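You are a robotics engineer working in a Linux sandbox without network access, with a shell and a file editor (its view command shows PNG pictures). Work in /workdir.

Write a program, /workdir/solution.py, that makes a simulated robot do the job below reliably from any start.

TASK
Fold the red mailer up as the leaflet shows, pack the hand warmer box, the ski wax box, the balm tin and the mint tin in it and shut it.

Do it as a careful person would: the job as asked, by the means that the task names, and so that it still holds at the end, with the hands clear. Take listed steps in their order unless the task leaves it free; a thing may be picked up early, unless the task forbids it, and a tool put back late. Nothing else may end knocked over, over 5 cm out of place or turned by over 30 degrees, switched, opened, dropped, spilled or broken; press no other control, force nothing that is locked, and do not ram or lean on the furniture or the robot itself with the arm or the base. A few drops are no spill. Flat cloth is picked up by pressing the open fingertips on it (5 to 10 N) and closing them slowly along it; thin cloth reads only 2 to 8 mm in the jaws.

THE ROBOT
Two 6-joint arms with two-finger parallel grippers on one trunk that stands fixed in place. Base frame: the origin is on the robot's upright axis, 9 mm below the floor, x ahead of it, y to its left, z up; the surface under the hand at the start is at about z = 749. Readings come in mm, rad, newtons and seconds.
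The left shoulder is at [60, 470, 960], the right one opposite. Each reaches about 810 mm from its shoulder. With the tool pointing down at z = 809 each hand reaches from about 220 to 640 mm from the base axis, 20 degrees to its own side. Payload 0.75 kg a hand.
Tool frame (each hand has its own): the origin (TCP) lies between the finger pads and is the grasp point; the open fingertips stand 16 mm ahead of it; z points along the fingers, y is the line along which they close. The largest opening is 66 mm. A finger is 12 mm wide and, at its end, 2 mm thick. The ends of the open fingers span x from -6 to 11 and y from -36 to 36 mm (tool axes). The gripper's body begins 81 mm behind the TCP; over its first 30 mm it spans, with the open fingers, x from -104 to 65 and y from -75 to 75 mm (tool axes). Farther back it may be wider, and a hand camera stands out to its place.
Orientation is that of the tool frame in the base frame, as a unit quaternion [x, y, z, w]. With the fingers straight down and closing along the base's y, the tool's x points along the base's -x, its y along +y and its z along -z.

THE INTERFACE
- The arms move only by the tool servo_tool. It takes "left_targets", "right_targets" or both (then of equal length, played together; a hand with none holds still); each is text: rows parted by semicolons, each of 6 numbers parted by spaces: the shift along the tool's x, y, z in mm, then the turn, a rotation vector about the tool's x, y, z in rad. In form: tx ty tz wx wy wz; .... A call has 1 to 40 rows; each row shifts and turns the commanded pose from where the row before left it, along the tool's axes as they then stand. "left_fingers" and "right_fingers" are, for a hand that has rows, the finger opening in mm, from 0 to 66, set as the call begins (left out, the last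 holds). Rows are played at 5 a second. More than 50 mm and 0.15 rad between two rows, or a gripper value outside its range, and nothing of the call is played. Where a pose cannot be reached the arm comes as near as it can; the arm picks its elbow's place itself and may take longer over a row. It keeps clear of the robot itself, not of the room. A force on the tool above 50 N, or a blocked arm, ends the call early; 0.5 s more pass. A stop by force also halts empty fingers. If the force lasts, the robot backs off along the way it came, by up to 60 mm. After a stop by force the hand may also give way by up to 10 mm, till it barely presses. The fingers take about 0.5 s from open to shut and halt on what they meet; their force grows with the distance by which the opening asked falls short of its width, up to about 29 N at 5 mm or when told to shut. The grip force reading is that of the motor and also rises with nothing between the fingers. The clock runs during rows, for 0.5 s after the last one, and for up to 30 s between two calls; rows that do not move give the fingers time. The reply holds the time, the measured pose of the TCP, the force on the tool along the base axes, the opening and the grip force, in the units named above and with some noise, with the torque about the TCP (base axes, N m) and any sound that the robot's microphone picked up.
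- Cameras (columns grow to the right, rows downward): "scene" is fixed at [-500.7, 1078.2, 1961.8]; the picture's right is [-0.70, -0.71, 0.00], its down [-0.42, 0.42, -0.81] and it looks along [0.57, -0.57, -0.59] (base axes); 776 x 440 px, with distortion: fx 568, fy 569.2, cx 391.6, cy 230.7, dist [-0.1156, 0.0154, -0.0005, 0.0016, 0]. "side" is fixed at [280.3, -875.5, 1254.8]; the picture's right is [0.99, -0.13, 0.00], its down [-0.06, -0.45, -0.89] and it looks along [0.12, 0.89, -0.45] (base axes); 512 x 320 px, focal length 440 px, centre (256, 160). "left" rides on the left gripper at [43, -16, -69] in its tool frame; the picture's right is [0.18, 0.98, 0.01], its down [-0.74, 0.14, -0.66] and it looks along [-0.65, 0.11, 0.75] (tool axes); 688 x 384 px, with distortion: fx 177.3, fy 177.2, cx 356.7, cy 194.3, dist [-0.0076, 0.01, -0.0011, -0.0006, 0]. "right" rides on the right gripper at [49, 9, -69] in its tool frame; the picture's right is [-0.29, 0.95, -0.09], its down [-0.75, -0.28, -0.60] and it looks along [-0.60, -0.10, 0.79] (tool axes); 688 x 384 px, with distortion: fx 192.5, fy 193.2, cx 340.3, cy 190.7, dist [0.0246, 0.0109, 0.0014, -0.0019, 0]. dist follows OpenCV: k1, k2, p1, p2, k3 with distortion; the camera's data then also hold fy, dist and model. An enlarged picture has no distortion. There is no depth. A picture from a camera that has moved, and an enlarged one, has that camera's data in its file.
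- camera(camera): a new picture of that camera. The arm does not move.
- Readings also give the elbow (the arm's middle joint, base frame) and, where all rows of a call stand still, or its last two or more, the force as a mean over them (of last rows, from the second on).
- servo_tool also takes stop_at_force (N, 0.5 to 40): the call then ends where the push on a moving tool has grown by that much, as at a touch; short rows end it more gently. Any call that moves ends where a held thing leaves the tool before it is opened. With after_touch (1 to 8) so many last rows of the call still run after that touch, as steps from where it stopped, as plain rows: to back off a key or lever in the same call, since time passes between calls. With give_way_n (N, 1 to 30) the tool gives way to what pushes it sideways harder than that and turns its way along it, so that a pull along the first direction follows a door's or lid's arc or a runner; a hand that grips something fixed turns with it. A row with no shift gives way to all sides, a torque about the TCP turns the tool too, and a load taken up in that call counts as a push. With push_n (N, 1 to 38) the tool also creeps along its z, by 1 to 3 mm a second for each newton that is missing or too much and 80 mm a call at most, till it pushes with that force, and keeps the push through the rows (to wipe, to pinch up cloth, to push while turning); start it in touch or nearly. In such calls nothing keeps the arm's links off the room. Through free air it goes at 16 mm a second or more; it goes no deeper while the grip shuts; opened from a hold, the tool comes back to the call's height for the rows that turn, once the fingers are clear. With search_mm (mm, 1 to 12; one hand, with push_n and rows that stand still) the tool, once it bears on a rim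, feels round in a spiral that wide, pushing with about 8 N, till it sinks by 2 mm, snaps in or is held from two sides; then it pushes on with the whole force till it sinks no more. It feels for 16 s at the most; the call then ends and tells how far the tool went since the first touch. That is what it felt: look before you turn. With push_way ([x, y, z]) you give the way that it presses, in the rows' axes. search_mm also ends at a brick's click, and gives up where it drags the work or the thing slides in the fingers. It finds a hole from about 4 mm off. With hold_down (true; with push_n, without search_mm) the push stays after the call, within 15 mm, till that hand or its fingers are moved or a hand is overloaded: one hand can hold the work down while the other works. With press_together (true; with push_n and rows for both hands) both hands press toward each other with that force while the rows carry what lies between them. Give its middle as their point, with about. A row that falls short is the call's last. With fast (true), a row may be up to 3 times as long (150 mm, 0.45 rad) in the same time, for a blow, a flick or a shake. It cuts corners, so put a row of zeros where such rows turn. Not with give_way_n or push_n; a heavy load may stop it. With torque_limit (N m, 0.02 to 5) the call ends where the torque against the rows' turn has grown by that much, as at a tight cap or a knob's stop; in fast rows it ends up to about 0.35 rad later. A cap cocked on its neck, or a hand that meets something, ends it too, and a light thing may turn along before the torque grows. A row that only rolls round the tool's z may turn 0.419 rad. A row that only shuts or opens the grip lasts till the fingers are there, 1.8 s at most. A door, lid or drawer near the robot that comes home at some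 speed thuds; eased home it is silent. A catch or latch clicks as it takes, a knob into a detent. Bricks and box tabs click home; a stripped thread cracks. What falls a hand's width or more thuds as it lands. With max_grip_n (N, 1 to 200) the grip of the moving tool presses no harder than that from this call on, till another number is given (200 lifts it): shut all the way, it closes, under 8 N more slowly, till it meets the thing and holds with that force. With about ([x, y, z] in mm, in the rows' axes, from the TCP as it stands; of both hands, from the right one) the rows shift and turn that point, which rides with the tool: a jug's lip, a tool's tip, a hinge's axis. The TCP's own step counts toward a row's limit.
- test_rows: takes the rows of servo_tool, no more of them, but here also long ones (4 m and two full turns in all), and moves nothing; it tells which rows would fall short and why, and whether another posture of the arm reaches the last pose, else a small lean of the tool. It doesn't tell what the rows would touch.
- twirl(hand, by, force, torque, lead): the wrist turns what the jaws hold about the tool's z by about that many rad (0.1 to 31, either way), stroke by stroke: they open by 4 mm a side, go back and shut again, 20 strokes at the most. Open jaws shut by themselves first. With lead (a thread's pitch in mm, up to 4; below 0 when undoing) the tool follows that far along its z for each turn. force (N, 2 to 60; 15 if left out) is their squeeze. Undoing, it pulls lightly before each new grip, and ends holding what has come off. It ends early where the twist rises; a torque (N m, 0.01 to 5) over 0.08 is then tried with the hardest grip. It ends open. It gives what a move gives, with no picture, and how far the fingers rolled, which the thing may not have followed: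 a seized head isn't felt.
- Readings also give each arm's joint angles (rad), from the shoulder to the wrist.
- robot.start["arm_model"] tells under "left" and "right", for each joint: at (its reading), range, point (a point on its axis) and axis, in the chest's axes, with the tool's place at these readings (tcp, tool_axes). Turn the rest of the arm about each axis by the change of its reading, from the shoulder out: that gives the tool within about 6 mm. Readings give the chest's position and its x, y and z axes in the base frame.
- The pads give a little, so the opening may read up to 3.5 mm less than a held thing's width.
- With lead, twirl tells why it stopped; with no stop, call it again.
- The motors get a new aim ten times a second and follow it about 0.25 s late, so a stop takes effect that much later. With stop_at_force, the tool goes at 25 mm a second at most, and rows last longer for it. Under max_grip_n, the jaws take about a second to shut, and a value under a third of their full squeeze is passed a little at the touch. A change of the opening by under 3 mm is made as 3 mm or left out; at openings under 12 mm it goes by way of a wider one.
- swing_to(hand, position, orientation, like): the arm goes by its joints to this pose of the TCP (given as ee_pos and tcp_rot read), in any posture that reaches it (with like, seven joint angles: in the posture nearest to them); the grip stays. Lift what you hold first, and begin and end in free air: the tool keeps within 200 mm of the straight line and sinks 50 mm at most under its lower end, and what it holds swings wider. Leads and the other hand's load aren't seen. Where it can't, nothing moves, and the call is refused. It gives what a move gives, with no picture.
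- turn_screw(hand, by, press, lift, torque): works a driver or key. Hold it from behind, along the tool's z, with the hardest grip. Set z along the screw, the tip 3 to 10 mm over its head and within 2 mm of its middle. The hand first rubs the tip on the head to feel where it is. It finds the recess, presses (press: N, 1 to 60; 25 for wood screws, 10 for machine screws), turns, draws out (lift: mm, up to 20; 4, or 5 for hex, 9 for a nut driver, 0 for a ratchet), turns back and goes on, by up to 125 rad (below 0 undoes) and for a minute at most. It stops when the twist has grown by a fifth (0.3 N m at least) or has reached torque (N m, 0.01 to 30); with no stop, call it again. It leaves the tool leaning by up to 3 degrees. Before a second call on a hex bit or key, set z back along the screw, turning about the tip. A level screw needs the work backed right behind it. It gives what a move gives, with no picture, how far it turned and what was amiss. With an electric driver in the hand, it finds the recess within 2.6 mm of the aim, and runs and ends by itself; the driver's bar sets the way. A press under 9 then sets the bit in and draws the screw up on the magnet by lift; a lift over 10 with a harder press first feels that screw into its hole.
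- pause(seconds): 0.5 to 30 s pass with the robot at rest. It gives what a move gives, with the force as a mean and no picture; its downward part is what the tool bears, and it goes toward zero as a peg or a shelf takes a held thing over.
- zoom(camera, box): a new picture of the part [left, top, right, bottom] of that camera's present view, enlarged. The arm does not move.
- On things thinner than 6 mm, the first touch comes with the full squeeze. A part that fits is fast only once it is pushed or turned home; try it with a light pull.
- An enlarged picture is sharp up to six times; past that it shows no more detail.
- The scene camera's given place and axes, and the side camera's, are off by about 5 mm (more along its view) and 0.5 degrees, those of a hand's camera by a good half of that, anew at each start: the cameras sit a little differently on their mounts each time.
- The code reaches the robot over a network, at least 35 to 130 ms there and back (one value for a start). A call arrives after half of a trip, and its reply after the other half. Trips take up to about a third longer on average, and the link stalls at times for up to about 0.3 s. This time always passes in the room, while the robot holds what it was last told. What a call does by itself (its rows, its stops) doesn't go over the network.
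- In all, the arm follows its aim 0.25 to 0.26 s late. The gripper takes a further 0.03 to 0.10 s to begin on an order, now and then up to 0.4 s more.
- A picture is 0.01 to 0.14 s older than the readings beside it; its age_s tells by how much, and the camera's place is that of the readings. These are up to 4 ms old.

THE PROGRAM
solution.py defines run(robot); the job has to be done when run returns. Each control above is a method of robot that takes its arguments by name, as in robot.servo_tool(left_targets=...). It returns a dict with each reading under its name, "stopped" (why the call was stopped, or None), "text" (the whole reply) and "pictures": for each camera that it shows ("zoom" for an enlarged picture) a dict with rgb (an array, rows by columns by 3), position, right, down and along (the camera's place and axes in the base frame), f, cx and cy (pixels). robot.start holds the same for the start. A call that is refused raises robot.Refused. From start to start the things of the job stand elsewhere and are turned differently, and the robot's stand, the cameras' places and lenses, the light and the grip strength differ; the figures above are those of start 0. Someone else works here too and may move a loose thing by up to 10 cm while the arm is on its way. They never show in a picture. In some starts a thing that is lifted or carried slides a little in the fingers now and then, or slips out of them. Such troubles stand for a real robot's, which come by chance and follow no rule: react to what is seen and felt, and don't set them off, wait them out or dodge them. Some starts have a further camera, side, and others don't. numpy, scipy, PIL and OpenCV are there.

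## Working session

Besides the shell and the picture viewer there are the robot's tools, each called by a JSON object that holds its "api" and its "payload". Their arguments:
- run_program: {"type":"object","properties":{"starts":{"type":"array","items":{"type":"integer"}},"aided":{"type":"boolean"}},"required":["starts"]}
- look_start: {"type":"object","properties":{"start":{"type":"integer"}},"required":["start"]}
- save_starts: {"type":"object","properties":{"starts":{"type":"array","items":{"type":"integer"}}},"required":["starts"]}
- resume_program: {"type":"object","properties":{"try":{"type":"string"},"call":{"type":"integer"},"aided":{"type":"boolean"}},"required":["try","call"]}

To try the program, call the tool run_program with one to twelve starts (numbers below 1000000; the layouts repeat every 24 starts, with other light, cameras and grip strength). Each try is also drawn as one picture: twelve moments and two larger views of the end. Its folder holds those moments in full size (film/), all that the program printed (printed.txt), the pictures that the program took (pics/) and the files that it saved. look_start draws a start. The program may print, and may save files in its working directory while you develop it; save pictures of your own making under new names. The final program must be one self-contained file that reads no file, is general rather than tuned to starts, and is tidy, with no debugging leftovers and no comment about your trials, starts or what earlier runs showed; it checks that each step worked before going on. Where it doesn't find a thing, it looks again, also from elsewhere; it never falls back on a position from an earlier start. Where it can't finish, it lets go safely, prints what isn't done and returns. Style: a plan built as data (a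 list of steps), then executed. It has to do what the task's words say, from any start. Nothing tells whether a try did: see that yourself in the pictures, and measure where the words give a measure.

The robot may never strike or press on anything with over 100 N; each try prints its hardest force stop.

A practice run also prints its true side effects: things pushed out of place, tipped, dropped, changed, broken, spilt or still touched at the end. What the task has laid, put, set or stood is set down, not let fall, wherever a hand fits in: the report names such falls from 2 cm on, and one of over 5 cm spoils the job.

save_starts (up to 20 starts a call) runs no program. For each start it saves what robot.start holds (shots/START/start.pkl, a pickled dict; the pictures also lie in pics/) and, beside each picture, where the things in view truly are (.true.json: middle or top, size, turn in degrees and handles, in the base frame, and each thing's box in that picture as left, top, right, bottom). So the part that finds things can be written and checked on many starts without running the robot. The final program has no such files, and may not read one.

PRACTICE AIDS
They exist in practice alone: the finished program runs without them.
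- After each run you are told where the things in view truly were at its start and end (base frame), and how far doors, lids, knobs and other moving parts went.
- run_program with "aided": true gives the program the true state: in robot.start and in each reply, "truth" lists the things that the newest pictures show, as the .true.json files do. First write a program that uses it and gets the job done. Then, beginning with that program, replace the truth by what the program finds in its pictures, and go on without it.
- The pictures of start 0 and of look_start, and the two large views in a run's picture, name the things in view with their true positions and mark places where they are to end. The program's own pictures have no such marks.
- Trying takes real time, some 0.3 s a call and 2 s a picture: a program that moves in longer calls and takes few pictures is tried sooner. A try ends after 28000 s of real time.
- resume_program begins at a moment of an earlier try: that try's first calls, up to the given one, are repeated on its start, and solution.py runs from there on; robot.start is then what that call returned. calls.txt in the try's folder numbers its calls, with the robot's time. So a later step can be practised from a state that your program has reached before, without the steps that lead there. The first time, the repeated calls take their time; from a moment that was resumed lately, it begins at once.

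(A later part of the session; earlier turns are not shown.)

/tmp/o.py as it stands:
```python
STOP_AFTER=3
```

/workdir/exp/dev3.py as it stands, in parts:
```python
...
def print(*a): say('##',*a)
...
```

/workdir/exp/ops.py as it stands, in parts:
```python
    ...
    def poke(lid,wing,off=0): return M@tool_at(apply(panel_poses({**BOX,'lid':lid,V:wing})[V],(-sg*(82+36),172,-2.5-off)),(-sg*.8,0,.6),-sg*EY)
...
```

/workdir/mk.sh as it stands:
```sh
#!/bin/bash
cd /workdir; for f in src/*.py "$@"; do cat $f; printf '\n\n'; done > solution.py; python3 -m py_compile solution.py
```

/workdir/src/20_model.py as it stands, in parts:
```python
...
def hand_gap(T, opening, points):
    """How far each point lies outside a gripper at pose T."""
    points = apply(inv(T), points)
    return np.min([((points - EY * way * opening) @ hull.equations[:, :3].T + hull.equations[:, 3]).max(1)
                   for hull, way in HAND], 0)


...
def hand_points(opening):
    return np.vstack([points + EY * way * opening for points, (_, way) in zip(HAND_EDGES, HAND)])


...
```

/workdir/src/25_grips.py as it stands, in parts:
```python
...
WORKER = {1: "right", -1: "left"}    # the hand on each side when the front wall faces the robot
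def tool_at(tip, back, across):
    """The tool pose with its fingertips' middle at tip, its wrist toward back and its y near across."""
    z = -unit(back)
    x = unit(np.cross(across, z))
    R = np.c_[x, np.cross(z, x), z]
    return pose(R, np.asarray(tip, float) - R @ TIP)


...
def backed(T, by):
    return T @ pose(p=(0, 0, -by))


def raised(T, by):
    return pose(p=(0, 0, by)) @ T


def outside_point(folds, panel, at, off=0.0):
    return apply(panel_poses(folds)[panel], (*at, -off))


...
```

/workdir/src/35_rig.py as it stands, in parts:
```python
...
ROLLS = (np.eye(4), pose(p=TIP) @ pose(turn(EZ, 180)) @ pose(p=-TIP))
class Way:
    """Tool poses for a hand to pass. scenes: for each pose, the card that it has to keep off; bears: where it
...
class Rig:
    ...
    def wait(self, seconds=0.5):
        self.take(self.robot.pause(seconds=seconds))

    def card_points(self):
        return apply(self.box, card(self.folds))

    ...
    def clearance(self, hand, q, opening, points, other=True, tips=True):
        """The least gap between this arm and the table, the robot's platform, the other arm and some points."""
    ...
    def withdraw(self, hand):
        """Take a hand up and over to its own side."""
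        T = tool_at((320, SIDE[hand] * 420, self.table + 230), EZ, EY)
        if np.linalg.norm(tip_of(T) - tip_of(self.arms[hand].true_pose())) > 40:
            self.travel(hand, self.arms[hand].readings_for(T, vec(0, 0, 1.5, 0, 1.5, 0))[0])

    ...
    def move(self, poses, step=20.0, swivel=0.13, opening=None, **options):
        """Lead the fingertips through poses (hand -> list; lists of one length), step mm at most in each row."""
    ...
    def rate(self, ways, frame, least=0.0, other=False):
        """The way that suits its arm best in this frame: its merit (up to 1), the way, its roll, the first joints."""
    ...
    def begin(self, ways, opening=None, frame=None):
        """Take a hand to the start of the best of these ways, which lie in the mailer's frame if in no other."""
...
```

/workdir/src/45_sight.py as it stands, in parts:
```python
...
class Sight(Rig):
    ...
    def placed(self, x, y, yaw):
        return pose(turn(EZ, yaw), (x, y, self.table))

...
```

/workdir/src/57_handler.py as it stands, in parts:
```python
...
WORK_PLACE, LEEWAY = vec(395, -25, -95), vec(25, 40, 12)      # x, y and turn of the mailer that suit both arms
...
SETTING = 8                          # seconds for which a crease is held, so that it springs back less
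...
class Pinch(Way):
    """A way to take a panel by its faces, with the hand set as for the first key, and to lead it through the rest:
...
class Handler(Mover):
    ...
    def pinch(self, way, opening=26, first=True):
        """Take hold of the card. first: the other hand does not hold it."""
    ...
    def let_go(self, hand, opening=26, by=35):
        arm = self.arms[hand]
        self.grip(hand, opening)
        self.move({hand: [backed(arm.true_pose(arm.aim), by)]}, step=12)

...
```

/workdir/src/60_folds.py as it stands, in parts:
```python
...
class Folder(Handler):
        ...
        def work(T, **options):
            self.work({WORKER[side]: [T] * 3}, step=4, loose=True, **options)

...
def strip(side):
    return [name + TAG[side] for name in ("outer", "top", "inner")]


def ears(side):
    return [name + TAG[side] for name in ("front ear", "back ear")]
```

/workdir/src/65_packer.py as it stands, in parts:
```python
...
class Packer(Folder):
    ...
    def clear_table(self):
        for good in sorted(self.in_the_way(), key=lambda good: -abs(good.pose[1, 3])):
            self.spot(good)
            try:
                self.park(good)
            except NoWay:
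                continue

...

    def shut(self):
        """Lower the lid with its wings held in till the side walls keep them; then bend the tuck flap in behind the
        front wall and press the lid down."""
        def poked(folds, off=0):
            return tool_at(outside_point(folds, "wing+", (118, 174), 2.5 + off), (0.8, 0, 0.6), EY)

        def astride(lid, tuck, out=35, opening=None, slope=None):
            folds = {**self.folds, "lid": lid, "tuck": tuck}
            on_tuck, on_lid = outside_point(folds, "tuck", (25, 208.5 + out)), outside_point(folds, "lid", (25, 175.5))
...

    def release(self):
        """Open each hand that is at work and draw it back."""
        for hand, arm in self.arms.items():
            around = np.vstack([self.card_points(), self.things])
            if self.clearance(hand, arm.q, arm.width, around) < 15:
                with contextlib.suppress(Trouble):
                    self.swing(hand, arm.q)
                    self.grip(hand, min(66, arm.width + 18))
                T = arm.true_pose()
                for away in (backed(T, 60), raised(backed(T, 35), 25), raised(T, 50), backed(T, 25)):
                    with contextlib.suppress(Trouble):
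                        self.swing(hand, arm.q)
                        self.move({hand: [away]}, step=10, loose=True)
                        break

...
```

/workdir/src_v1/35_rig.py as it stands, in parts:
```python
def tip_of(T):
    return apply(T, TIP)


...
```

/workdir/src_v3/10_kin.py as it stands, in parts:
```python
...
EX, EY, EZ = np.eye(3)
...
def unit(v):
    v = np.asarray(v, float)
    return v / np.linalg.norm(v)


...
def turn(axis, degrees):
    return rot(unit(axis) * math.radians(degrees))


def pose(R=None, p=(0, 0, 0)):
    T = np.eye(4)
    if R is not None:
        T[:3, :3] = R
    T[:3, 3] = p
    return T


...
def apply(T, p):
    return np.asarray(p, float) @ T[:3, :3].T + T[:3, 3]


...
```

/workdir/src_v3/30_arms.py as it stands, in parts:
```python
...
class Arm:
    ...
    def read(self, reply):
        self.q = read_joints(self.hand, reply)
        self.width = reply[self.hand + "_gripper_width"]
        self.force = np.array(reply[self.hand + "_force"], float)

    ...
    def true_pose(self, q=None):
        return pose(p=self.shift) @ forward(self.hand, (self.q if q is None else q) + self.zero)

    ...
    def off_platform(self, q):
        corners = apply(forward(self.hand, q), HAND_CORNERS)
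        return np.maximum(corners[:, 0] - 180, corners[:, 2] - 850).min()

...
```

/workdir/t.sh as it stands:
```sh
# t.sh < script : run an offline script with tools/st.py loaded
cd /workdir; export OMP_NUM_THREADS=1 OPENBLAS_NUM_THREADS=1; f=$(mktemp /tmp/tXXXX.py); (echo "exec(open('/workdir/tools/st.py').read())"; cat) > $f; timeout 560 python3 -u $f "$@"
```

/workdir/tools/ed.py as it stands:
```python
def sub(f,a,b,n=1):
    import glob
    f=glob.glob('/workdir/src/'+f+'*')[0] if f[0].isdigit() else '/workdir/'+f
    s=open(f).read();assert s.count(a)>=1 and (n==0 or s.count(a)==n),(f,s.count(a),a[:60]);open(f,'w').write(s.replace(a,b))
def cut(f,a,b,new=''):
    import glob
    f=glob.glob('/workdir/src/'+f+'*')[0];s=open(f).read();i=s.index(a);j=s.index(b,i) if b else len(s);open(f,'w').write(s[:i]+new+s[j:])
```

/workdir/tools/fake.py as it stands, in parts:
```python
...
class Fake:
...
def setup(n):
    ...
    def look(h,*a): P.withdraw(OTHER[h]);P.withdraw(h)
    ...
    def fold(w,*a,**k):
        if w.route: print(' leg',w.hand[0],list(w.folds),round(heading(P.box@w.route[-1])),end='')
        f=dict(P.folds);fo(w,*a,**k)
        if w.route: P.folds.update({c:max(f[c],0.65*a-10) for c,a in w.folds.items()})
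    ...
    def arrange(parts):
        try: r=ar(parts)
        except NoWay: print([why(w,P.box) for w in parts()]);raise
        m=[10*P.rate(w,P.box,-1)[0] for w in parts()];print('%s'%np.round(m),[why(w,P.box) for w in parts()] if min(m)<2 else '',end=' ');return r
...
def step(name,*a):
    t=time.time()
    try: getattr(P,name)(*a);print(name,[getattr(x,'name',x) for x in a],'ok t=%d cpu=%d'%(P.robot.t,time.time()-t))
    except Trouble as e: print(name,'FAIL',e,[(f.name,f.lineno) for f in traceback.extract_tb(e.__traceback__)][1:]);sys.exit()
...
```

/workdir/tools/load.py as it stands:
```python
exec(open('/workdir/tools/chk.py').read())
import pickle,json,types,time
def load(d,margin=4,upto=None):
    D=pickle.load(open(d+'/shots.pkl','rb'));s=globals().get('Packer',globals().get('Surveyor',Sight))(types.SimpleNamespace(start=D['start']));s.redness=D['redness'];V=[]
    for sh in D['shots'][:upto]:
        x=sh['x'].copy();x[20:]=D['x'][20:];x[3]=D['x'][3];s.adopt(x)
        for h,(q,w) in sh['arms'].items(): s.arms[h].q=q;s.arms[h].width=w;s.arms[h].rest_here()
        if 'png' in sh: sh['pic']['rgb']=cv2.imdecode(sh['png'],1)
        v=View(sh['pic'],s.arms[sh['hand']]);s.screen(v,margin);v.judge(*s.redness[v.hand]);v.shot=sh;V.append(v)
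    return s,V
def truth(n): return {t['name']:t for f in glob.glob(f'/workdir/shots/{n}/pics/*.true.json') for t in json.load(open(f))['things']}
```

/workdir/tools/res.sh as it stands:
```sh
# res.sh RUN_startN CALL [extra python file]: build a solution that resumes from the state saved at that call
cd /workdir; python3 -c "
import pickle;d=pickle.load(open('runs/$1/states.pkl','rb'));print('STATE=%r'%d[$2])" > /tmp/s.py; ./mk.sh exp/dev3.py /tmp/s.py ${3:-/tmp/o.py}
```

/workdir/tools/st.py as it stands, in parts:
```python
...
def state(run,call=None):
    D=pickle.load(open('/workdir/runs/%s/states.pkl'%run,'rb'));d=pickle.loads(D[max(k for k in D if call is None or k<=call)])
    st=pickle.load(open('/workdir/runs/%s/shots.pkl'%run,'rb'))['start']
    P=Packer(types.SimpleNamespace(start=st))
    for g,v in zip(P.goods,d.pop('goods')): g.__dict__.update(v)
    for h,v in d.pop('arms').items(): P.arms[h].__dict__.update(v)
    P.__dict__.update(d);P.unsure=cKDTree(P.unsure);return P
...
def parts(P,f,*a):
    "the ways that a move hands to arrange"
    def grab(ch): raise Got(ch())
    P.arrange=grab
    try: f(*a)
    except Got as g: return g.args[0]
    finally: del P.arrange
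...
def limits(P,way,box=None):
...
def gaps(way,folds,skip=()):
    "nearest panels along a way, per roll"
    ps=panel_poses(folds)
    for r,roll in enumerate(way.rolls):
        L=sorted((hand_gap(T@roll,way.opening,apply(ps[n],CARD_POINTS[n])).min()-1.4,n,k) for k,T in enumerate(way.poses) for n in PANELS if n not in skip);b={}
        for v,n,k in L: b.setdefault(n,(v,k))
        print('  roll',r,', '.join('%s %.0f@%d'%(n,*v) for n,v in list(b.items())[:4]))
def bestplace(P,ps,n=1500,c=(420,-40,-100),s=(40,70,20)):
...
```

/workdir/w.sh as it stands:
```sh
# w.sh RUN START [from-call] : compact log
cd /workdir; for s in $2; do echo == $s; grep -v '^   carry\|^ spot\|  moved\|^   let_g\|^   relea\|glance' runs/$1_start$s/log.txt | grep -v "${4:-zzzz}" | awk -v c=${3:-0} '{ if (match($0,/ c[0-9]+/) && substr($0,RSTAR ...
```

{"api": "resume_program", "payload": {"try": "062_start14", "call": 799, "aided": true}}

```text
start 14: the program ran to its end; ended at 1744 s after 144 calls; force stops 0; side effects: none; picture: runs/063_start14/film.png
truly, at the start (base frame, mm): red mailer middle [357.0, 6.0, 735.0], turned -93.0 degrees; hand warmer box middle [453.0, -316.0, 741.0], turned -24.0 degrees; red mailer inside top [361.0, 6.0, 736.0], turned -93.0 degrees; ski wax box middle [340.0, -300.0, 742.0], turned 87.0 degrees; balm tin middle [326.0, 293.0, 742.0], turned -116.0 degrees; mint tin middle [445.0, 304.0, 742.0], turned -64.0 degrees; red mailer left wall top middle [364.0, 161.0, 735.0], turned to -0.0 degrees (shut 90.0, open 0.0); red mailer left outer wall middle [363.0, 128.0, 735.0], turned to -0.0 degrees (shut 90.0, open 0.0); red mailer left inner wall middle [366.0, 192.0, 735.0], turned to -0.0 degrees (shut 90.0, open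 0.0); red mailer left back ear middle [441.0, 115.0, 735.0], turned to 0.0 degrees (shut 90.0, open 0.0); red mailer left front ear middle [283.0, 122.0, 735.0], turned to -0.0 degrees (shut 90.0, open 0.0); red mailer left lid wing middle [521.0, 102.0, 735.0], turned to 0.0 degrees (shut 90.0, open 0.0); red mailer back wall middle [438.0, 2.0, 735.0], turned to -0.0 degrees (shut 90.0, open 0.0); red mailer front wall middle [277.0, 10.0, 735.0], turned to 0.0 degrees (shut 90.0, open 0.0); red mailer lid middle [516.0, -1.0, 735.0], turned to -0.0 degrees (shut 90.0, open 0.0); red mailer right front ear middle [273.0, -103.0, 735.0], turned to -0.0 degrees (shut 90.0, open 0.0)
truly, at the end (base frame, mm): red mailer middle [456.0, -37.0, 735.0], turned -106.0 degrees; hand warmer box middle [468.0, -11.0, 744.0], turned -17.0 degrees; red mailer inside top [460.0, -38.0, 736.0], turned -106.0 degrees; ski wax box middle [446.0, -71.0, 745.0], turned 164.0 degrees; balm tin middle [463.0, -5.0, 761.0], turned -151.0 degrees; mint tin middle [444.0, -67.0, 763.0], turned -16.0 degrees; red mailer left lid wing middle [476.0, 44.0, 804.0], turned to 88.0 degrees (shut 90.0, open 0.0); red mailer left wall top middle [481.0, 50.0, 793.0], turned to 88.5 degrees (shut 90.0, open 0.0); red mailer left outer wall middle [482.0, 53.0, 764.0], turned to 89.5 degrees (shut 90.0, open 0.0); red mailer left inner wall middle [480.0, 46.0, 765.0], turned to 90.8 degrees (shut 90.0, open 0.0); red mailer left back ear middle [508.0, 42.0, 762.0], turned to 89.5 degrees (shut 90.0, open 0.0); red mailer left front ear middle [454.0, 58.0, 762.0], turned to 89.4 degrees (shut 90.0, open 0.0); red mailer lid middle [465.0, -39.0, 821.0], turned to 54.0 degrees (shut 90.0, open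 0.0); red mailer tuck flap middle [402.0, -21.0, 845.0], turned to 45.0 degrees (shut 90.0, open 0.0); red mailer back wall middle [505.0, -51.0, 764.0], turned to 91.3 degrees (shut 90.0, open 0.0); red mailer front wall middle [407.0, -23.0, 763.0], turned to 90.8 degrees (shut 90.0, open 0.0)
truly, parts that move: red mailer left wall top turns from 90 (shut) to 0 (open) degrees: -0 at the start, -0.2 to 99.7 on the way, 88.5 at the end; red mailer left outer wall turns from 90 (shut) to 0 (open) degrees: -0 at the start, -0.9 to 90.4 on the way, 89.5 at the end; red mailer left inner wall turns from 90 (shut) to 0 (open) degrees: -0 at the start, -0.1 to 107.5 on the way, 90.8 at the end; red mailer left back ear turns from 90 (shut) to 0 (open) degrees: 0 at the start, 0 to 130.4 on the way, 89.5 at the end; red mailer left front ear turns from 90 (shut) to 0 (open) degrees: -0 at the start, -17.6 to 147.2 on the way, 89.4 at the end; red mailer left lid wing turns from 90 (shut) to 0 (open) degrees: 0 at the start, 0 to 112 on the way, 88 at the end; red mailer back wall turns from 90 (shut) to 0 (open) degrees: -0 at the start, -0.3 to 136 on the way, 91.3 at the end; red mailer front wall turns from 90 (shut) to 0 (open) degrees: 0 at the start, 0 to 144.6 on the way, 90.8 at the end
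```

```bash
cd /workdir && ./w.sh 063 14 850 | cut -c1-130 | head -50
```

```text
== 14
# fold_flaps c858 t1573 v1:7 cpu19 (389 -22 -99) d0,1,0 tuck=58 fe+=67/89 w+=57 w-=58
 pinch c865 r 2,0,-2 w25.8 
 pinch c866 r 0,0,-2 w8.7 
 lead_ c867 r -1,0,-2 w8.7 d7,-68,8 
# shift c891 t1642 v9:6 cpu14 (457 -36 -107) d1,0,0 fe+=67/89
 pinch c897 l 0,0,-2 w22.1 
 pinch c898 l 1,0,-1 w1.8 
 shut c901 l -2,1,1 w1.8 r 0,2,0 w0.0 d2,-4,-1 w+=91 w-=91
 shut c902 r -2,1,2 w0.0 d2,-4,-1 w+=87
 shut c906 r 1,4,5 w60.7 B=91 lid=38 tuck=67
 shut c909 l 0,1,0 w11.7 
 shut c910 r 1,-1,2 w57.7 lid=44
 shut c911 r -1,-1,5 w51.1 d4,-1,-2 lid=47 tuck=82
 shut c912 r -2,0,5 w44.6 d6,-9,-3 lid=52 tuck=86
 shut c913 r -3,-3,4 w38.4 d6,-12,-3 lid=56 tuck=91
 shut c914 r -3,-2,2 w38.9 d6,-16,-4 lid=64 tuck=87 w+=88
 shut c915 r -3,-1,3 w38.6 d6,-16,-4 lid=68
 shut c916 r 0,-1,2 w38.6 d4,-16,-4 lid=72 tuck=73
 shut c917 r 0,2,3 w49.9 d4,-15,-4 lid=70 tuck=64
 shut c918 r -2,3,5 w66.0 d4,-11,-3 lid=68
 shut c919 r -1,0,4 w66.0 d4,-9,-3 lid=78 tuck=58
 shut c920 r -1,1,6 w65.8 d4,-10,-3 lid=86 tuck=50
 shut c921 r -1,1,5 w65.5 d4,-10,-3 F=91 tuck=40
 shut c922 r 1,1,-1 w66.0 d1,-3,-1 lid=54 tuck=45
# shut c929 t1710 v16:2 cpu1 (460 -37 -106) d1,0,0 lid=55 tuck=43 fe+=67/90 w+=80/88 w-=119/88
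## While trying to shut the lid: the mailer has no place where the arms have room.
## at [('shut', 1781), ('arrange', 1512)] c929
# recover c944 t1744 v18:4 cpu7 (460 -38 -106) d2,0,0 fe+=67/90 w+=90 w-=157/88
## While trying to shut the lid: the mailer has no place where the arms have room.
## at [('shut', 1781), ('arrange', 1512)] c944
## stop
```

```bash
cd /workdir; python3 - <<'E'
exec(open('tools/ed.py').read())
cut('65','''    def shut(self)''','''    def release''','''    def closing(self):
        """A way to shut the lid with one fingertip on it and one on the tuck flap (its note: the openings), and one
        for the other hand to hold the mailer down meanwhile."""
        def astride(lid, tuck, out=35, opening=None, slope=None):
            folds = {**self.folds, "lid": max(lid, self.folds["lid"] - 1), "tuck": tuck}
            on_tuck, on_lid = outside_point(folds, "tuck", (5, 208.5 + out)), outside_point(folds, "lid", (5, 175.5))
            across = unit(on_tuck - on_lid) if slope is None else turn(EX, slope) @ -EY
            opening = opening or np.linalg.norm(on_tuck - on_lid)
            return tool_at(on_lid + across * opening / 2, np.cross(across, EX) + 0.35 * EX, across), opening

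        tuck = max(50, self.folds["tuck"])
        folding = (43, tuck), (44, tuck + 12), (45, 90), (48, 105), (53, 120), (60, 120), (65, 116), (70, 108, 28)
        lowering = (72, 90, 35, 50, 20), (72, 90, 35, 66, 20), (80, 90, 35, 66, 8), (90, 90, 35, 66, 0)
        poses, openings = zip(*(astride(*key) for key in folding + lowering))
        down = tool_at((-89, 0, 61.5), (-0.8, 0, 1), EX)
        return (Way("right", [backed(poses[0], 35), *poses], openings[0], note=openings),
                Way("left", [raised(backed(down, 30), 10), raised(down, 5), down], 0))

    def tuck_wings(self):
        """Lower the lid with its wings held in, till the side walls keep them. The left hand goes on holding it."""
        def poked(folds, off=0):
            return tool_at(outside_point(folds, "wing+", (118, 174), 2.5 + off), (0.8, 0, 0.6), EY)

        def choices():
            keys = {}, {"wing-": 96, "wing+": 110}, {"lid": 43}, {"wing-": 92, "wing+": 90}
            pins = [Pinch("left", self.folds, "wing-", (-121, 177), toward, *keys, rolls=ROLLS[1:]) for toward in (122, 126, 130)]
            between = sum(pins[0].stages, [])
            pokes = [poked({**self.folds, "wing+": self.folds["wing+"] - 15}, 12), *map(poked, between), poked(between[-1], 40)]
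            return [pins, [Way("right", pokes, 0, rolls=ROLLS[:1])], *[[way] for way in self.closing()]]

        pin, poke, *_ = self.arrange(choices)
        self.pinch(pin, 22)
        self.begin([poke])
        self.work({"left": pin.poses[2:-1], "right": poke.poses[1:-1]}, step=6, loose=True)
        self.work({"right": poke.poses[-1:]}, loose=True)
        self.folds.update(pin.folds)

    def shut(self):
        """Bend the tuck flap in behind the front wall and press the lid down."""
        is_open = self.folds["lid"] < 35
        if is_open:
            self.tuck_wings()
        else:
            self.withdraw("left")
        close, hold = self.closing()
        self.begin([close])
        self.work({"right": close.poses[1:2]}, step=6)
        if is_open:
            self.let_go("left", 12, 25)
            self.move({"left": [pose(p=self.box[:3, :3] @ (-50, 0, 20)) @ self.arms["left"].true_pose()]})
        self.begin([hold])
        self.work({"left": hold.poses[1:]}, step=5)
        self.work({"left": hold.poses[2:]}, push=(0, 0, -15))
        for T, opening in zip(close.poses[1:], close.note):
            self.work({"right": [T]}, opening=opening, step=6, loose=True, max_grip_n=15)
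        self.work({"right": [close.poses[-1]] * 2}, push=(0, 0, -8))
        self.folds.update({"lid": 90, "tuck": 90})
        self.work({"left": hold.poses[::-1]}, step=8)
        self.wait(SETTING)
        self.work({"right": [raised(close.poses[-1], 60)]})
        self.look("right", "lid", "tuck", "wing+", "wing-")

''')
E
./t.sh <<'E'
P=state('063_start14',891)
close,hold=P.closing()
print(limits(P,close),limits(P,hold))
for a in (0,1):
  for b in (0,1): print(a,b,[round(hand_gap(hold.poses[2]@ROLLS[a],0,apply(T@ROLLS[b],hand_points(w))).min()) for T,w in zip(close.poses[1:],close.note)])
for L,t in ((43,56),(53,120),(70,108),(90,90)): gaps(hold,{**P.folds,'lid':L,'tuck':t,'wing-':88},strip(-1)+ears(-1))
E
cat /tmp/f24.txt
```

```text
r n17 r0 j1 23@2 reach 30@0 sing 34@11 | r1 j5 -23@10 j1 24@2 reach 33@0 l n4 r0 j5 0@0 reach 39@2 sing 68@3 | r0 j1 17@3 reach 39@2 sing 65@3 | r1 j1 16@3 reach 36@2 sing 69@3 | r1 j5 -0@0 reach 36@2 sing 66@3
0 0 [61, 62, 64, 61, 53, 50, 56, 47, 48, 46, 44, 41]
0 1 [57, 59, 60, 52, 54, 47, 43, 43, 43, 41, 39, 39]
1 0 [61, 62, 64, 61, 53, 50, 61, 47, 48, 47, 44, 41]
1 1 [57, 59, 60, 52, 54, 48, 43, 43, 43, 41, 39, 39]
  roll 0 wing- 3@1, lid 11@1, tuck 23@1, front 41@2
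  roll 1 wing- 3@1, lid 10@1, tuck 24@1, front 42@2
  roll 0 wing- 3@2, lid 9@1, tuck 15@1, front 41@2
  roll 1 wing- 3@2, lid 8@1, tuck 17@1, front 42@2
  roll 0 wing- 3@2, lid 6@1, tuck 23@2, front 41@2
  roll 1 wing- 3@2, lid 6@1, tuck 28@1, front 42@2
  roll 0 lid 4@2, wing- 4@2, tuck 38@2, front 41@2
  roll 1 lid 4@2, wing- 4@2, tuck 38@2, front 42@2
0:  crank front ear+ right; t=85 cpu=0; shift 376. -72. -60; leg r front ear+ -609. t=119 cpu=1; shift 405. -96. -134; leg r front -104 leg l front -127l0 room -93 gap -8@0, l1 room -91 gap -6@0, l0 room -44 gap -4@14, l1 room -41 gap -6@14, r0 room -49 gap -12@0
1:  crank front ear+ right; t=71 cpu=0; shift 380. -82. -61; leg r front ear+ -619. t=106 cpu=1; shift  408. -120. -129; leg r front -102 crank be+ right; leg r be+ -1298. t=176 cpu=7;
2:  crank front ear- left; t=84 cpu=0; shift 420. -28. -110; leg l front ear- -1108. t=116 cpu=1; shift 428. -9. -115; leg l front -1155. t=152 cpu=5;
3:  shift 394. -26. -96; crank be+ left; leg l be+ -161 leg r be+ -969. crank front ear+ right; t=130 cpu=2; shift 428. -27. -74; leg r front ear+ -749. t=164 cpu=1; shift 408. 95. -49; leg l front -498. t=205 cpu=3;
4:  crank front ear+ left; t=52 cpu=0; shift 382. -84. -61; crank wing- left; leg r wing- 178 crank tuck right; leg r tuck -144 leg r tuck -118 leg l wing- -619. t=159 cpu=16; shift  407. -113. -130; leg r front -102 leg l wing- -112 leg l front -125 leg r front 
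5:  crank front ear- left; t=86 cpu=0; shift 416. -32. -111; leg l front ear- -102 leg l front ear- -1119. t=130 cpu=1; shift  404. -125. -89; leg l front -895. raise_front FAIL the right arm has no clear way (raise_front, 43), (fold, 46), (fold, 76), (pinch, 54)
6:  crank front ear- left; t=68 cpu=0; shift 414. -21. -112; leg l front ear- -1129. t=101 cpu=1; shift  406. -109. -130; leg r front -1308. t=141 cpu=2;
7:  crank front ear- left; t=70 cpu=0; shift 414. -21. -112; leg l front ear- -1129. t=102 cpu=1; shift 404. -97. -133; leg l front -1338. t=141 cpu=3;
8:  crank front ear+ left; t=63 cpu=0; shift 361. -63. -54; crank tuck right; leg r tuck -162 leg r tuck -123 crank front ear- left; leg l front ear- -549. t=157 cpu=11; shift  413. -169. -88; leg r front -885. raise_front FAIL the right arm has no clear way (rai
9:  shift 392. -30. -93; crank wing+ left; leg l wing+ 26 leg l wing+ 15 crank tuck right; leg l tuck -23 leg l tuck -44 leg r wing+ -939. crank front ear+ right; t=179 cpu=10; shift 424. -69. -74; leg r front ear+ -748. t=213 cpu=1; shift 427. -5. -113; leg r fr
10:  crank front ear+ right; t=84 cpu=0; shift 420. -78. -72; leg r front ear+ -729. t=119 cpu=1; shift  407. -102. -132; leg r front -1328. t=160 cpu=2;
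11:  crank front ear- left; t=51 cpu=0; shift 410. -25. -113; leg l front ear- -103 leg l front ear- -1139. t=100 cpu=1; shift 427. -9. -115; leg l front -1155. t=139 cpu=5;
12:  crank front ear+ right; t=52 cpu=0; shift 428. -23. -71; leg r front ear+ -719. t=88 cpu=1; shift 396. -95. -127; leg r front -1278. t=128 cpu=2;
13:  shift 391. -26. -93; crank be+ left; crank be- left; leg r be- -36 leg r be+ -939. crank front ear+ right; t=124 cpu=5; shift 425. -73. -74; leg l be- -749. t=158 cpu=1; shift  406. -103. -132; leg r front -1328. t=198 cpu=2;
14:  crank front ear- left; t=77 cpu=0; shift 412. -14. -112; leg l front ear- -1128. t=109 cpu=1; shift 422. 16. -67; leg l front -675. t=145 cpu=6;
15:  crank front ear- left; t=64 cpu=0; shift 416. -22. -111; leg l front ear- -1119. t=96 cpu=1; shift  409. -105. -132; leg r front -1328. t=137 cpu=3;
16:  crank front ear+ right; t=68 cpu=0; shift 432. -53. -74; leg r front ear+ -748. t=103 cpu=1; shift  403. -113. -131; leg r front -1318. t=143 cpu=2;
17:  crank front ear- right; t=69 cpu=0; shift 408. -41. -113; leg r front ear- 128 leg r front ear- 169 crank wing- right; leg r wing- -169 leg l front ear- -1138. t=158 cpu=7; shift  404. -125. -90; leg l front -905. t=202 cpu=4;
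18:  crank front ear+ right; t=52 cpu=0; shift 418. -87. -71; leg r front ear+ -719. t=87 cpu=1; shift  406. -102. -132; leg r front -1328. t=128 cpu=2;
19:  crank front ear+ right; t=50 cpu=0; shift 412. -97. -67; leg r front ear+ -679. t=85 cpu=1; shift 428. -10. -115; leg r front -1155. t=131 cpu=6;
20:  crank front ear- left; t=51 cpu=0; shift 411. -40. -112; leg l front ear- -1129. t=86 cpu=1; shift 430. -17. -114; leg l front -1145. t=125 cpu=7;
21:  crank front ear- right; t=52 cpu=0; shift 415. -25. -111; crank be+ right; leg l be+ 138 leg r be+ -1119. t=115 cpu=4; shift  406. -105. -132; leg r be+ -1328. t=150 cpu=2;
22:  shift 390. -25. -95; crank be+ right; leg l be+ 154 crank tuck right; leg r tuck -165 leg r be+ -959. crank front ear+ right; t=155 cpu=8; shift 389. -74. -63; leg r be+ -639. t=189 cpu=1; shift 428. -10. -114; leg r front -1145. t=233 cpu=6;
23:  crank front ear+ left; t=53 cpu=0; shift 427. -75. -74; leg r front ear+ -92 leg r front ear+ -749. t=104 cpu=1; shift  407. -108. -131; leg r front -1318. t=143 cpu=2;
```

```bash
cd /workdir; tools/res.sh 063_start14 891; tail -2 runs/063_start14/calls.txt | cut -c1-100; for n in 0 4 5 8; do echo "== $n"; tail -n 3 /tmp/f/$n.txt | cut -c1-420; done
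```

```text
942 1744.1 s pause
943 1744.2 s camera
== 0
   shift [405. -96.] -134
 leg r ['front'] -104 leg l ['front'] -127['l0 room -93 gap -8@0, l1 room -91 gap -6@0, l0 room -44 gap -4@14, l1 room -41 gap -6@14, r0 room -49 gap -12@0, r1 room -50 gap -12@0, r0 room -52 gap -18@0, r1 room -51 gap -17@0']
raise_front FAIL the left arm has no clear way [('raise_front', 42), ('arrange', 50), ('arrange', 200), ('<lambda>', 40), ('shift', 158), ('fold', 46), ('fold', 76), ('pinch', 54), ('begin', 211), ('travel', 134)]
== 4
 leg r ['tuck'] -144 leg r ['tuck'] -118 leg l ['wing-'] -61[9.]  raise_front [] ok t=159 cpu=16
   shift [ 407. -113.] -130
 leg r ['front'] -102 leg l ['wing-'] -112 leg l ['front'] -125 leg r ['front'] -130[8.]  raise_front [] ok t=247 cpu=10
== 5
 leg l ['front ear-'] -102 leg l ['front ear-'] -111[9.]  raise_front [] ok t=130 cpu=1
   shift [ 404. -125.] -89
 leg l ['front'] -89[5.]  raise_front FAIL the right arm has no clear way [('raise_front', 43), ('fold', 46), ('fold', 76), ('pinch', 54), ('begin', 211), ('travel', 134)]
== 8
 leg l ['front ear-'] -54[9.]  raise_front [] ok t=157 cpu=11
   shift [ 413. -169.] -88
 leg r ['front'] -88[5.]  raise_front FAIL the right arm has no clear way [('raise_front', 43), ('fold', 46), ('fold', 76), ('pinch', 54), ('begin', 211), ('travel', 134)]
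```

{"api": "resume_program", "payload": {"try": "063_start14", "call": 890, "aided": true}}

```text
start 14: the program ran to its end; ended at 2095 s after 231 calls; force stops 0; side effects: none; picture: runs/064_start14/film.png
truly, at the start (base frame, mm): red mailer middle [357.0, 6.0, 735.0], turned -93.0 degrees; hand warmer box middle [453.0, -316.0, 741.0], turned -24.0 degrees; red mailer inside top [361.0, 6.0, 736.0], turned -93.0 degrees; ski wax box middle [340.0, -300.0, 742.0], turned 87.0 degrees; balm tin middle [326.0, 293.0, 742.0], turned -116.0 degrees; mint tin middle [445.0, 304.0, 742.0], turned -64.0 degrees; red mailer left wall top middle [364.0, 161.0, 735.0], turned to -0.0 degrees (shut 90.0, open 0.0); red mailer left outer wall middle [363.0, 128.0, 735.0], turned to -0.0 degrees (shut 90.0, open 0.0); red mailer left inner wall middle [366.0, 192.0, 735.0], turned to -0.0 degrees (shut 90.0, open 0.0); red mailer left back ear middle [441.0, 115.0, 735.0], turned to 0.0 degrees (shut 90.0, open 0.0); red mailer left front ear middle [283.0, 122.0, 735.0], turned to -0.0 degrees (shut 90.0, open 0.0); red mailer left lid wing middle [521.0, 102.0, 735.0], turned to 0.0 degrees (shut 90.0, open 0.0); red mailer back wall middle [438.0, 2.0, 735.0], turned to -0.0 degrees (shut 90.0, open 0.0); red mailer front wall middle [277.0, 10.0, 735.0], turned to 0.0 degrees (shut 90.0, open 0.0); red mailer lid middle [516.0, -1.0, 735.0], turned to -0.0 degrees (shut 90.0, open 0.0); red mailer right front ear middle [273.0, -103.0, 735.0], turned to -0.0 degrees (shut 90.0, open 0.0)
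truly, at the end (base frame, mm): ski wax box middle [480.0, -110.0, 745.0], turned -166.0 degrees; mint tin middle [476.0, -108.0, 763.0], turned 14.0 degrees; red mailer right lid wing middle [496.0, -155.0, 799.0], turned to 88.1 degrees (shut 90.0, open 0.0); red mailer right wall top middle [502.0, -161.0, 793.0], turned to 93.3 degrees (shut 90.0, open 0.0); red mailer tuck flap middle [419.0, -91.0, 832.0], turned to 54.7 degrees (shut 90.0, open 0.0); red mailer right outer wall middle [503.0, -164.0, 764.0], turned to 89.5 degrees (shut 90.0, open 0.0); red mailer right inner wall middle [501.0, -157.0, 764.0], turned to 86.0 degrees (shut 90.0, open 0.0); red mailer front wall middle [427.0, -89.0, 763.0], turned to 90.8 degrees (shut 90.0, open 0.0); red mailer lid middle [483.0, -72.0, 818.0], turned to 58.8 degrees (shut 90.0, open 0.0)
truly, parts that move: red mailer left wall top turns from 90 (shut) to 0 (open) degrees: -0 at the start, -0 to 95 on the way, 94.9 at the end; red mailer left outer wall turns from 90 (shut) to 0 (open) degrees: -0 at the start, -0 to 90.1 on the way, 89.5 at the end; red mailer left inner wall turns from 90 (shut) to 0 (open) degrees: -0 at the start, -0 to 90.8 on the way, 84.4 at the end; red mailer left back ear turns from 90 (shut) to 0 (open) degrees: 0 at the start, 0 to 89.4 on the way, 89.4 at the end; red mailer left front ear turns from 90 (shut) to 0 (open) degrees: -0 at the start, -0 to 89.5 on the way, 89.5 at the end; red mailer left lid wing turns from 90 (shut) to 0 (open) degrees: 0 at the start, 0 to 112 on the way, 88.1 at the end; red mailer back wall turns from 90 (shut) to 0 (open) degrees: -0 at the start, -0 to 91.3 on the way, 91.3 at the end; red mailer front wall turns from 90 (shut) to 0 (open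) degrees: 0 at the start, 0 to 91.3 on the way, 90.8 at the end
```

```bash
cd /workdir && ./w.sh 064 14 850 | cut -c1-130 | head -52
```

```text
== 14
 pinch c899 l 1,-1,-1 w22.1 F=90 B=90 tuck=58 o+=90 t+=93 i+=86 fe+=89 be+=89 w+=57 o-=90 t-=88 i-=91 fe-=89 be-=89 w-=57
 pinch c900 l 2,0,-2 w1.8 
 tuck_ c903 l -3,1,2 w1.8 r 0,2,0 w0.0 d2,-4,-1 lid=37 w+=91 w-=92
 tuck_ c904 r -1,1,1 w0.0 d2,-4,-1 w+=87
 shut c908 r 1,2,4 w60.7 B=91 tuck=63
 shut c911 l 0,1,-1 w11.7 
 shut c915 l 1,0,1 w0.0 
 shut c916 l 1,0,-1 w0.0 t-=95 i-=84
 shut c917 r 0,-1,0 w61.0 
 shut c918 r -1,-1,1 w58.0 lid=44 tuck=67
 shut c919 r -3,-2,6 w50.6 tuck=87
 shut c920 r -3,-4,5 w43.9 lid=46 tuck=102
 shut c921 r -5,-5,6 w37.7 lid=49 tuck=116
 shut c922 r -5,-3,6 w34.7 lid=56 tuck=122
 shut c923 r -4,-2,6 w37.0 lid=58
 shut c924 r -4,-1,8 w37.0 lid=62 tuck=114 w+=88
 shut c925 r -3,4,11 w49.7 lid=60 tuck=98
 shut c926 r -3,5,11 w66.0 tuck=87
 shut c927 r -2,1,5 w65.5 lid=74 tuck=68
 shut c928 r -1,1,5 w65.3 lid=84 tuck=60
 shut c929 r -1,1,3 w65.3 F=91 lid=86 tuck=50
 shut c930 l 0,0,0 w0.0 tuck=48
 shut c932 r 0,2,-1 w65.5 lid=58 tuck=54
# shut c944 t1741 v1:3 cpu4 (455 -40 -106) d2,-1,0 lid=59 tuck=53 w+=87 w-=137/88
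 shut c948 r 0,1,-1 w62.6 lid=60
 shut c951 l 1,3,2 w0.0 
 shut c952 l 0,2,0 w0.0 
 shut c953 r 0,1,-1 w62.6 
 shut c954 r 0,0,1 w58.7 lid=63 tuck=59
 shut c955 r -2,-3,2 w49.9 tuck=82
 shut c956 r -1,-4,0 w43.5 lid=65 tuck=95
 shut c957 r -2,-3,1 w36.3 d3,-11,-7 B=90 lid=67
 shut c958 r -3,-4,2 w36.3 d3,-12,-7 lid=69 tuck=92
 shut c959 r -1,-3,2 w39.8 d3,-12,-7 
 shut c960 r 0,-2,0 w39.6 d3,-12,-7 lid=75 tuck=80
 shut c961 r 0,2,4 w50.8 d3,-12,-7 B=91 lid=74 tuck=68
 shut c962 r -1,3,4 w66.0 d3,-12,-7 
 shut c963 r 0,2,1 w65.8 d3,-12,-7 lid=83
 shut c964 r -1,3,7 w65.5 d3,-12,-7 lid=86 tuck=52
 shut c965 r -1,2,6 w65.3 d3,-12,-7 tuck=43
 shut c966 l -1,-1,1 w0.0 d3,-12,-7 tuck=41
 shut c968 r 2,0,-1 w65.8 d-1,-9,-7 lid=59 tuck=54
# shut c988 t1831 v4:5 cpu11 (463 -44 -99) d2,-1,0 lid=59 tuck=53 w+=89 w-=155/88
 shut c991 r 1,0,0 w61.6 lid=61
 shut c994 l 0,1,1 w0.0 d3,-1,0 
 shut c995 l 0,2,0 w0.0 d3,-1,0 
 shut c996 r 0,0,-1 w61.9 d3,-1,0 
 shut c997 r -2,1,1 w58.9 d3,-1,0 lid=64 tuck=58
 shut c998 r -2,-2,1 w50.1 d3,-1,0 tuck=82
 shut c999 r -3,-3,3 w43.9 B=90 lid=65 tuck=95
 shut c1000 r -2,-4,-1 w35.2 d4,-11,-5 lid=68 tuck=93
```

```bash
cd /workdir; python3 - <<'E'
exec(open('tools/ed.py').read())
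sub('65','''(65, 116), (70, 108, 28)
        lowering = (72, 90, 35, 50, 20), (72, 90, 35, 66, 20), (80, 90, 35, 66, 8), (90, 90, 35, 66, 0)
        poses, openings = zip(*(astride(*key) for key in folding + lowering))''','''(65, 116), (72, 106, 27)
        lowering = (74, 90, 35, 66, 20), (82, 90, 35, 66, 8), (90, 90, 35, 66, 0)
        poses, openings = zip(*(astride(*key) for key in folding * (not self.is_tucked()) + lowering))''')
sub('65','''    def closing(self):''','''    def is_tucked(self):
        return self.folds["lid"] > 64 and self.folds["lid"] + self.folds["tuck"] > 155

    def closing(self):''')
sub('65','''        is_open = self.folds["lid"] < 35
''','''        if self.folds["lid"] > 52 and not self.is_tucked():
            self.lift_lid()
        is_open = self.folds["lid"] < 35
''')
sub('65','''    def shut(self):''','''    def lift_lid(self):
        """Lift a half shut lid till its tuck flap can swing in over the front wall."""
        keys = {}, {"lid": 33, "tuck": 60}, {"lid": 42, "tuck": 56}
        way, = self.arrange(lambda: [[Pinch(WORKER[side], self.folds, "tuck", (side * 60, 238), 90 - side * skew, *keys)
                                      for side in TAG for skew in (80, 95, 110)]])
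        self.fold(way)
        self.look(way.hand, "lid", "tuck")

    def shut(self):''')
sub('65','''        for T, opening in zip(close.poses[1:], close.note):
            self.work({"right": [T]}, opening=opening, step=6, loose=True, max_grip_n=15)
        self.work({"right": [close.poses[-1]] * 2}, push=(0, 0, -8))
''','''        press = 0
        for T, opening in zip(close.poses[1:], close.note):
            press = self.bear_down("right", T, press, opening=opening, step=6, loose=True, max_grip_n=15)
        self.work({"right": [close.poses[-1]] * 2}, push=(0, 0, -8))
''')
open('src/35_rig.py','a').write('''
    def bear_down(self, hand, T, press, **options):
        """Move down to a pose against a spring, pressing as hard as it takes up to 8 N; that force is returned."""
        arm = self.arms[hand]
        for _ in range(3):
            self.work({hand: [T]}, push=(0, 0, -press), **options)
            lag = (tip_of(arm.true_pose()) - tip_of(arm.true_pose(arm.aim)))[2]
            press = np.clip(press + 0.4 * lag, 0, 8)
            if lag < 1.5:
                break
        return press
''')
E
tools/res.sh 064_start14 944; ./t.sh <<'E'
P=state('064_start14',944)
ps=parts(P,P.lift_lid);print([round(P.rate([w],P.box,-2)[0],2) for w in ps[0]])
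P=state('062_start14',175);P.folds['front']=47
for first in (50,70):
  for skew in (0,30,50):
    keys = {"front": first}, {"front": 138}, {"front": 144}, {"front": 92}
    w=Pinch('right', P.folds, "front", (30, -88), -90 + skew, *keys);v,at=bestplace(P,[[w]],600,(400,-40,-95),(40,70,25));print(first,skew,round(v),at,limits(P,w,P.placed(*at)).split('|')[0],'%.2f'%P.rate([w],P.placed(*at),-2)[0],'work: %.2f'%P.rate([w],P.placed(*WORK_PLACE),-2)[0])
P.folds.update({'front':0,'front ear+':24})
for top in (95,115):
  for tw in (-30,-45,-60):
    w=Pinch('right',P.folds,'front ear+',(118,-87),tw,*[{'front ear+':a,'front':b} for a,b in ((60,0),(30,40),(0,top),(10,60))]);v,at=bestplace(P,[[w]],600,(400,-40,-95),(40,70,25));print(top,tw,round(v),at,'%.2f'%P.rate([w],P.placed(*at),-2)[0],'work: %.2f'%P.rate([w],P.placed(*WORK_PLACE),-2)[0])
E
```

```text
[np.float64(0.94), np.float64(0.93), np.float64(0.41), np.float64(0.71), np.float64(0.59), np.float64(0.06)]
50 0 34 [ 360.8 -323.2 -162.1] r n23 r1 j1 34@14 sing 35@19 plat 38@0 0.24 work: -2.00
50 30 17 [ 444.5  -14.9 -132.5] r n23 r1 j1 17@2 sing 17@19 plat 35@2 0.57 work: -1.63
50 50 19 [ 417.6 -252.6  -99. ] r n23 r0 plat 12@0 j1 18@14 j2 19@0  -0.59 work: -0.59
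70 0 34 [ 350.8 -257.4 -163.9] r n21 r1 j1 34@12 sing 34@7 plat 51@1 0.95 work: -1.23
70 30 20 [ 378.7 -329.   -89.1] r n21 r0 j1 20@12 j2 20@0 plat 21@1  0.51 work: -0.20
70 50 27 [ 448.6 -218.6 -172.8] r n21 r0 j3 -12@12 j1 29@2 sing 38@17  -0.59 work: -0.59
95 -30 28 [ 392.2 -107.4  -74.4] -0.86 work: -2.00
95 -45 30 [ 460.1 -107.5  -77.9] 0.94 work: -2.00
95 -60 27 [429.5 -64.  -61.4] -1.88 work: -2.00
115 -30 23 [ 413.7 -156.3  -81.8] -0.93 work: -2.00
115 -45 25 [ 369.4 -299.3  -66.1] 0.69 work: -2.00
115 -60 27 [ 305.9 -285.6  -39.2] -1.88 work: -2.00
```

{"api": "resume_program", "payload": {"try": "064_start14", "call": 943, "aided": true}}

```text
start 14: the program ran to its end; ended at 2540 s after 408 calls; force stops 0; side effects: none; picture: runs/065_start14/film.png
truly, at the start (base frame, mm): red mailer middle [357.0, 6.0, 735.0], turned -93.0 degrees; hand warmer box middle [453.0, -316.0, 741.0], turned -24.0 degrees; red mailer inside top [361.0, 6.0, 736.0], turned -93.0 degrees; ski wax box middle [340.0, -300.0, 742.0], turned 87.0 degrees; balm tin middle [326.0, 293.0, 742.0], turned -116.0 degrees; mint tin middle [445.0, 304.0, 742.0], turned -64.0 degrees; red mailer left wall top middle [364.0, 161.0, 735.0], turned to -0.0 degrees (shut 90.0, open 0.0); red mailer left outer wall middle [363.0, 128.0, 735.0], turned to -0.0 degrees (shut 90.0, open 0.0); red mailer left inner wall middle [366.0, 192.0, 735.0], turned to -0.0 degrees (shut 90.0, open 0.0); red mailer left back ear middle [441.0, 115.0, 735.0], turned to 0.0 degrees (shut 90.0, open 0.0); red mailer left front ear middle [283.0, 122.0, 735.0], turned to -0.0 degrees (shut 90.0, open 0.0); red mailer left lid wing middle [521.0, 102.0, 735.0], turned to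 0.0 degrees (shut 90.0, open 0.0); red mailer back wall middle [438.0, 2.0, 735.0], turned to -0.0 degrees (shut 90.0, open 0.0); red mailer front wall middle [277.0, 10.0, 735.0], turned to 0.0 degrees (shut 90.0, open 0.0); red mailer lid middle [516.0, -1.0, 735.0], turned to -0.0 degrees (shut 90.0, open 0.0); red mailer right front ear middle [273.0, -103.0, 735.0], turned to -0.0 degrees (shut 90.0, open 0.0)
truly, at the end (base frame, mm): red mailer middle [480.0, -46.0, 735.0], turned -86.0 degrees; mint tin middle [468.0, -80.0, 763.0], turned 0.0 degrees; red mailer right wall top middle [486.0, -136.0, 793.0], turned to 93.3 degrees (shut 90.0, open 0.0); red mailer right lid wing middle [484.0, -129.0, 788.0], turned to 88.4 degrees (shut 90.0, open 0.0); red mailer right outer wall middle [487.0, -139.0, 764.0], turned to 89.5 degrees (shut 90.0, open 0.0); red mailer right inner wall middle [486.0, -132.0, 764.0], turned to 86.0 degrees (shut 90.0, open 0.0); red mailer tuck flap middle [435.0, -49.0, 798.0], turned to 99.9 degrees (shut 90.0, open 0.0); red mailer front wall middle [428.0, -50.0, 763.0], turned to 89.0 degrees (shut 90.0, open 0.0); red mailer lid middle [485.0, -46.0, 808.0], turned to 73.3 degrees (shut 90.0, open 0.0); red mailer left wall top middle [474.0, 44.0, 792.0], turned to 94.3 degrees (shut 90.0, open 0.0)
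truly, parts that move: red mailer left wall top turns from 90 (shut) to 0 (open) degrees: -0 at the start, -0 to 95.1 on the way, 94.3 at the end; red mailer left outer wall turns from 90 (shut) to 0 (open) degrees: -0 at the start, -0 to 90.4 on the way, 89.5 at the end; red mailer left inner wall turns from 90 (shut) to 0 (open) degrees: -0 at the start, -0 to 90.8 on the way, 85 at the end; red mailer left back ear turns from 90 (shut) to 0 (open) degrees: 0 at the start, 0 to 0 on the way, 0 at the end; red mailer left front ear turns from 90 (shut) to 0 (open) degrees: -0 at the start, -0 to 89.5 on the way, 89.4 at the end; red mailer left lid wing turns from 90 (shut) to 0 (open) degrees: 0 at the start, 0 to 93.3 on the way, 88.4 at the end; red mailer back wall turns from 90 (shut) to 0 (open) degrees: -0 at the start, -0 to 91.3 on the way, 88.7 at the end; red mailer front wall turns from 90 (shut) to 0 (open) degrees: 0 at the start, 0 to 91.3 on the way, 89 at the end
```

```bash
cd /workdir && ./w.sh 065 14 850 | cut -c1-110 | head -45; cat > /tmp/t5.py <<'E'
import sys;sys.argv=['x'];__name__='x'
exec(open('/workdir/tools/fake.py').read())
setup(5);P.clear_table();P.box=P.placed(404,-125,-89);P.folds.update({'front':47,'front ear-':10})
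tr=P.travel
def travel(h,goal,o=None):
    try: tr(h,goal,o)
    except NoWay:
        a=P.arms[h];pts=np.vstack([P.card_points(),P.things]);print(np.degrees(a.aim),np.degrees(goal),a.width,o,[P.clearance(h,q,a.width,pts) for q in (a.aim,goal)],a.off_platform(goal),tip_of(a.true_pose(goal))[2]-P.table);raise
P.travel=travel;step('raise_front')
E
python3 /tmp/t5.py
```

```text
== 14
 pinch c953 r 2,1,1 w26.0 F=91 B=91 lid=58 tuck=54 o+=90 t+=93 i+=86 fe+=89 be+=89 w+=88 o-=90 t-=95 i-=84 fe-
 pinch c954 r 1,1,2 w1.8 d3,0,0 
 lead_ c955 r 0,0,-2 w1.8 d5,-2,0 lid=37 tuck=57 w+=86 w-=86
 lead_ c956 r -1,1,-1 w1.8 d5,-1,0 lid=44
# lift_lid c974 t1796 v1:4 cpu8 (457 -36 -106) d1,0,0 lid=45 tuck=54 i-=90/84 w-=139/88
 shut c978 r 1,1,-1 w61.9 lid=47 w+=88
 shut c981 l 1,-1,0 w0.0 lid=51
 shut c982 l 1,1,0 w0.0 
 bear_ c983 r 0,0,-2 w61.9 
 bear_ c984 r 0,2,1 w58.9 lid=54
 bear_ c985 r -1,0,1 w50.1 lid=58 tuck=73
 bear_ c986 r -1,-4,1 w43.9 B=89 lid=64 tuck=88
 bear_ c987 r -4,-4,-2 w36.8 d1,-10,-6 lid=71
 bear_ c988 r -5,-4,1 w36.8 d1,-11,-7 lid=75 tuck=85
 bear_ c989 r -3,-4,-1 w39.8 d1,-11,-7 lid=77 tuck=83
 bear_ c990 r -2,-1,1 w36.8 d1,-11,-7 tuck=80
 bear_ c991 r 1,3,2 w66.0 d1,-11,-7 B=91 tuck=68
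 bear_ c992 r 1,3,2 w66.0 d1,-11,-7 
 bear_ c993 r 1,3,2 w66.0 d1,-11,-7 
 bear_ c994 r 1,3,0 w66.0 d1,-11,-7 lid=85 tuck=58
 bear_ c995 r 0,3,6 w65.5 d1,-11,-7 tuck=47
 bear_ c996 r 1,4,6 w65.5 d1,-11,-7 lid=86 tuck=45
 bear_ c997 r 0,3,6 w65.5 d1,-11,-7 tuck=44
 shut c998 r 0,3,6 w65.5 d1,-11,-7 tuck=42
 shut c999 l 0,1,-1 w0.0 d2,-12,-7 
 shut c1001 r 2,3,-2 w66.0 d0,-8,-7 lid=59 tuck=54
# shut c1017 t1876 v5:4 cpu7 (464 -39 -99) d1,-1,0 lid=59 tuck=53 w+=83/88 w-=151/88
 pinch c1024 r 2,-1,-1 w26.0 
 pinch c1025 r 1,-2,-2 w1.8 lid=61 tuck=52
 lead_ c1026 r 1,0,-2 w1.8 d2,-5,0 lid=37 tuck=57 w+=86 w-=86
 lead_ c1027 r 0,0,2 w1.8 lid=42
# lift_lid c1044 t1928 v10:4 cpu7 (465 -37 -99) d1,0,0 lid=43 tuck=56 i-=90/84 w-=152/87
 shut c1048 r 1,0,0 w61.9 lid=45 w-=88
 shut c1051 l 0,1,1 w0.0 w+=88
 shut c1052 l 1,2,0 w0.0 
 bear_ c1053 r 0,0,-1 w61.9 
 bear_ c1054 r -1,-2,-1 w57.7 lid=55
 bear_ c1055 r -2,-1,2 w49.9 tuck=72
 bear_ c1056 r -2,-1,1 w49.9 lid=57
 bear_ c1057 r -2,-4,-1 w43.7 B=89 lid=63 tuck=89
 bear_ c1058 r -2,-4,1 w36.8 d-2,-10,-4 lid=68 tuck=92
 bear_ c1059 r -3,-3,0 w36.8 d-2,-13,-6 lid=71 tuck=89
 bear_ c1060 r -1,-4,-2 w39.8 d-2,-13,-6 lid=74 tuck=86
 bear_ c1061 r -1,-1,0 w39.8 d-2,-13,-6 lid=76 tuck=78
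[5.]  [ 13.9   3.1 146.3   3.9  29.   13.4] [ 54.1  20.6 146.2  19.2 -37.1 -65. ] 58.0 26 [np.float64(28.1), np.float64(17.307085636857096)] 9.307085636857096 47.99682855416779
raise_front FAIL the right arm has no clear way [('raise_front', 43), ('fold', 46), ('fold', 76), ('pinch', 54), ('begin', 211), ('travel', 6), ('travel', 134)]
```

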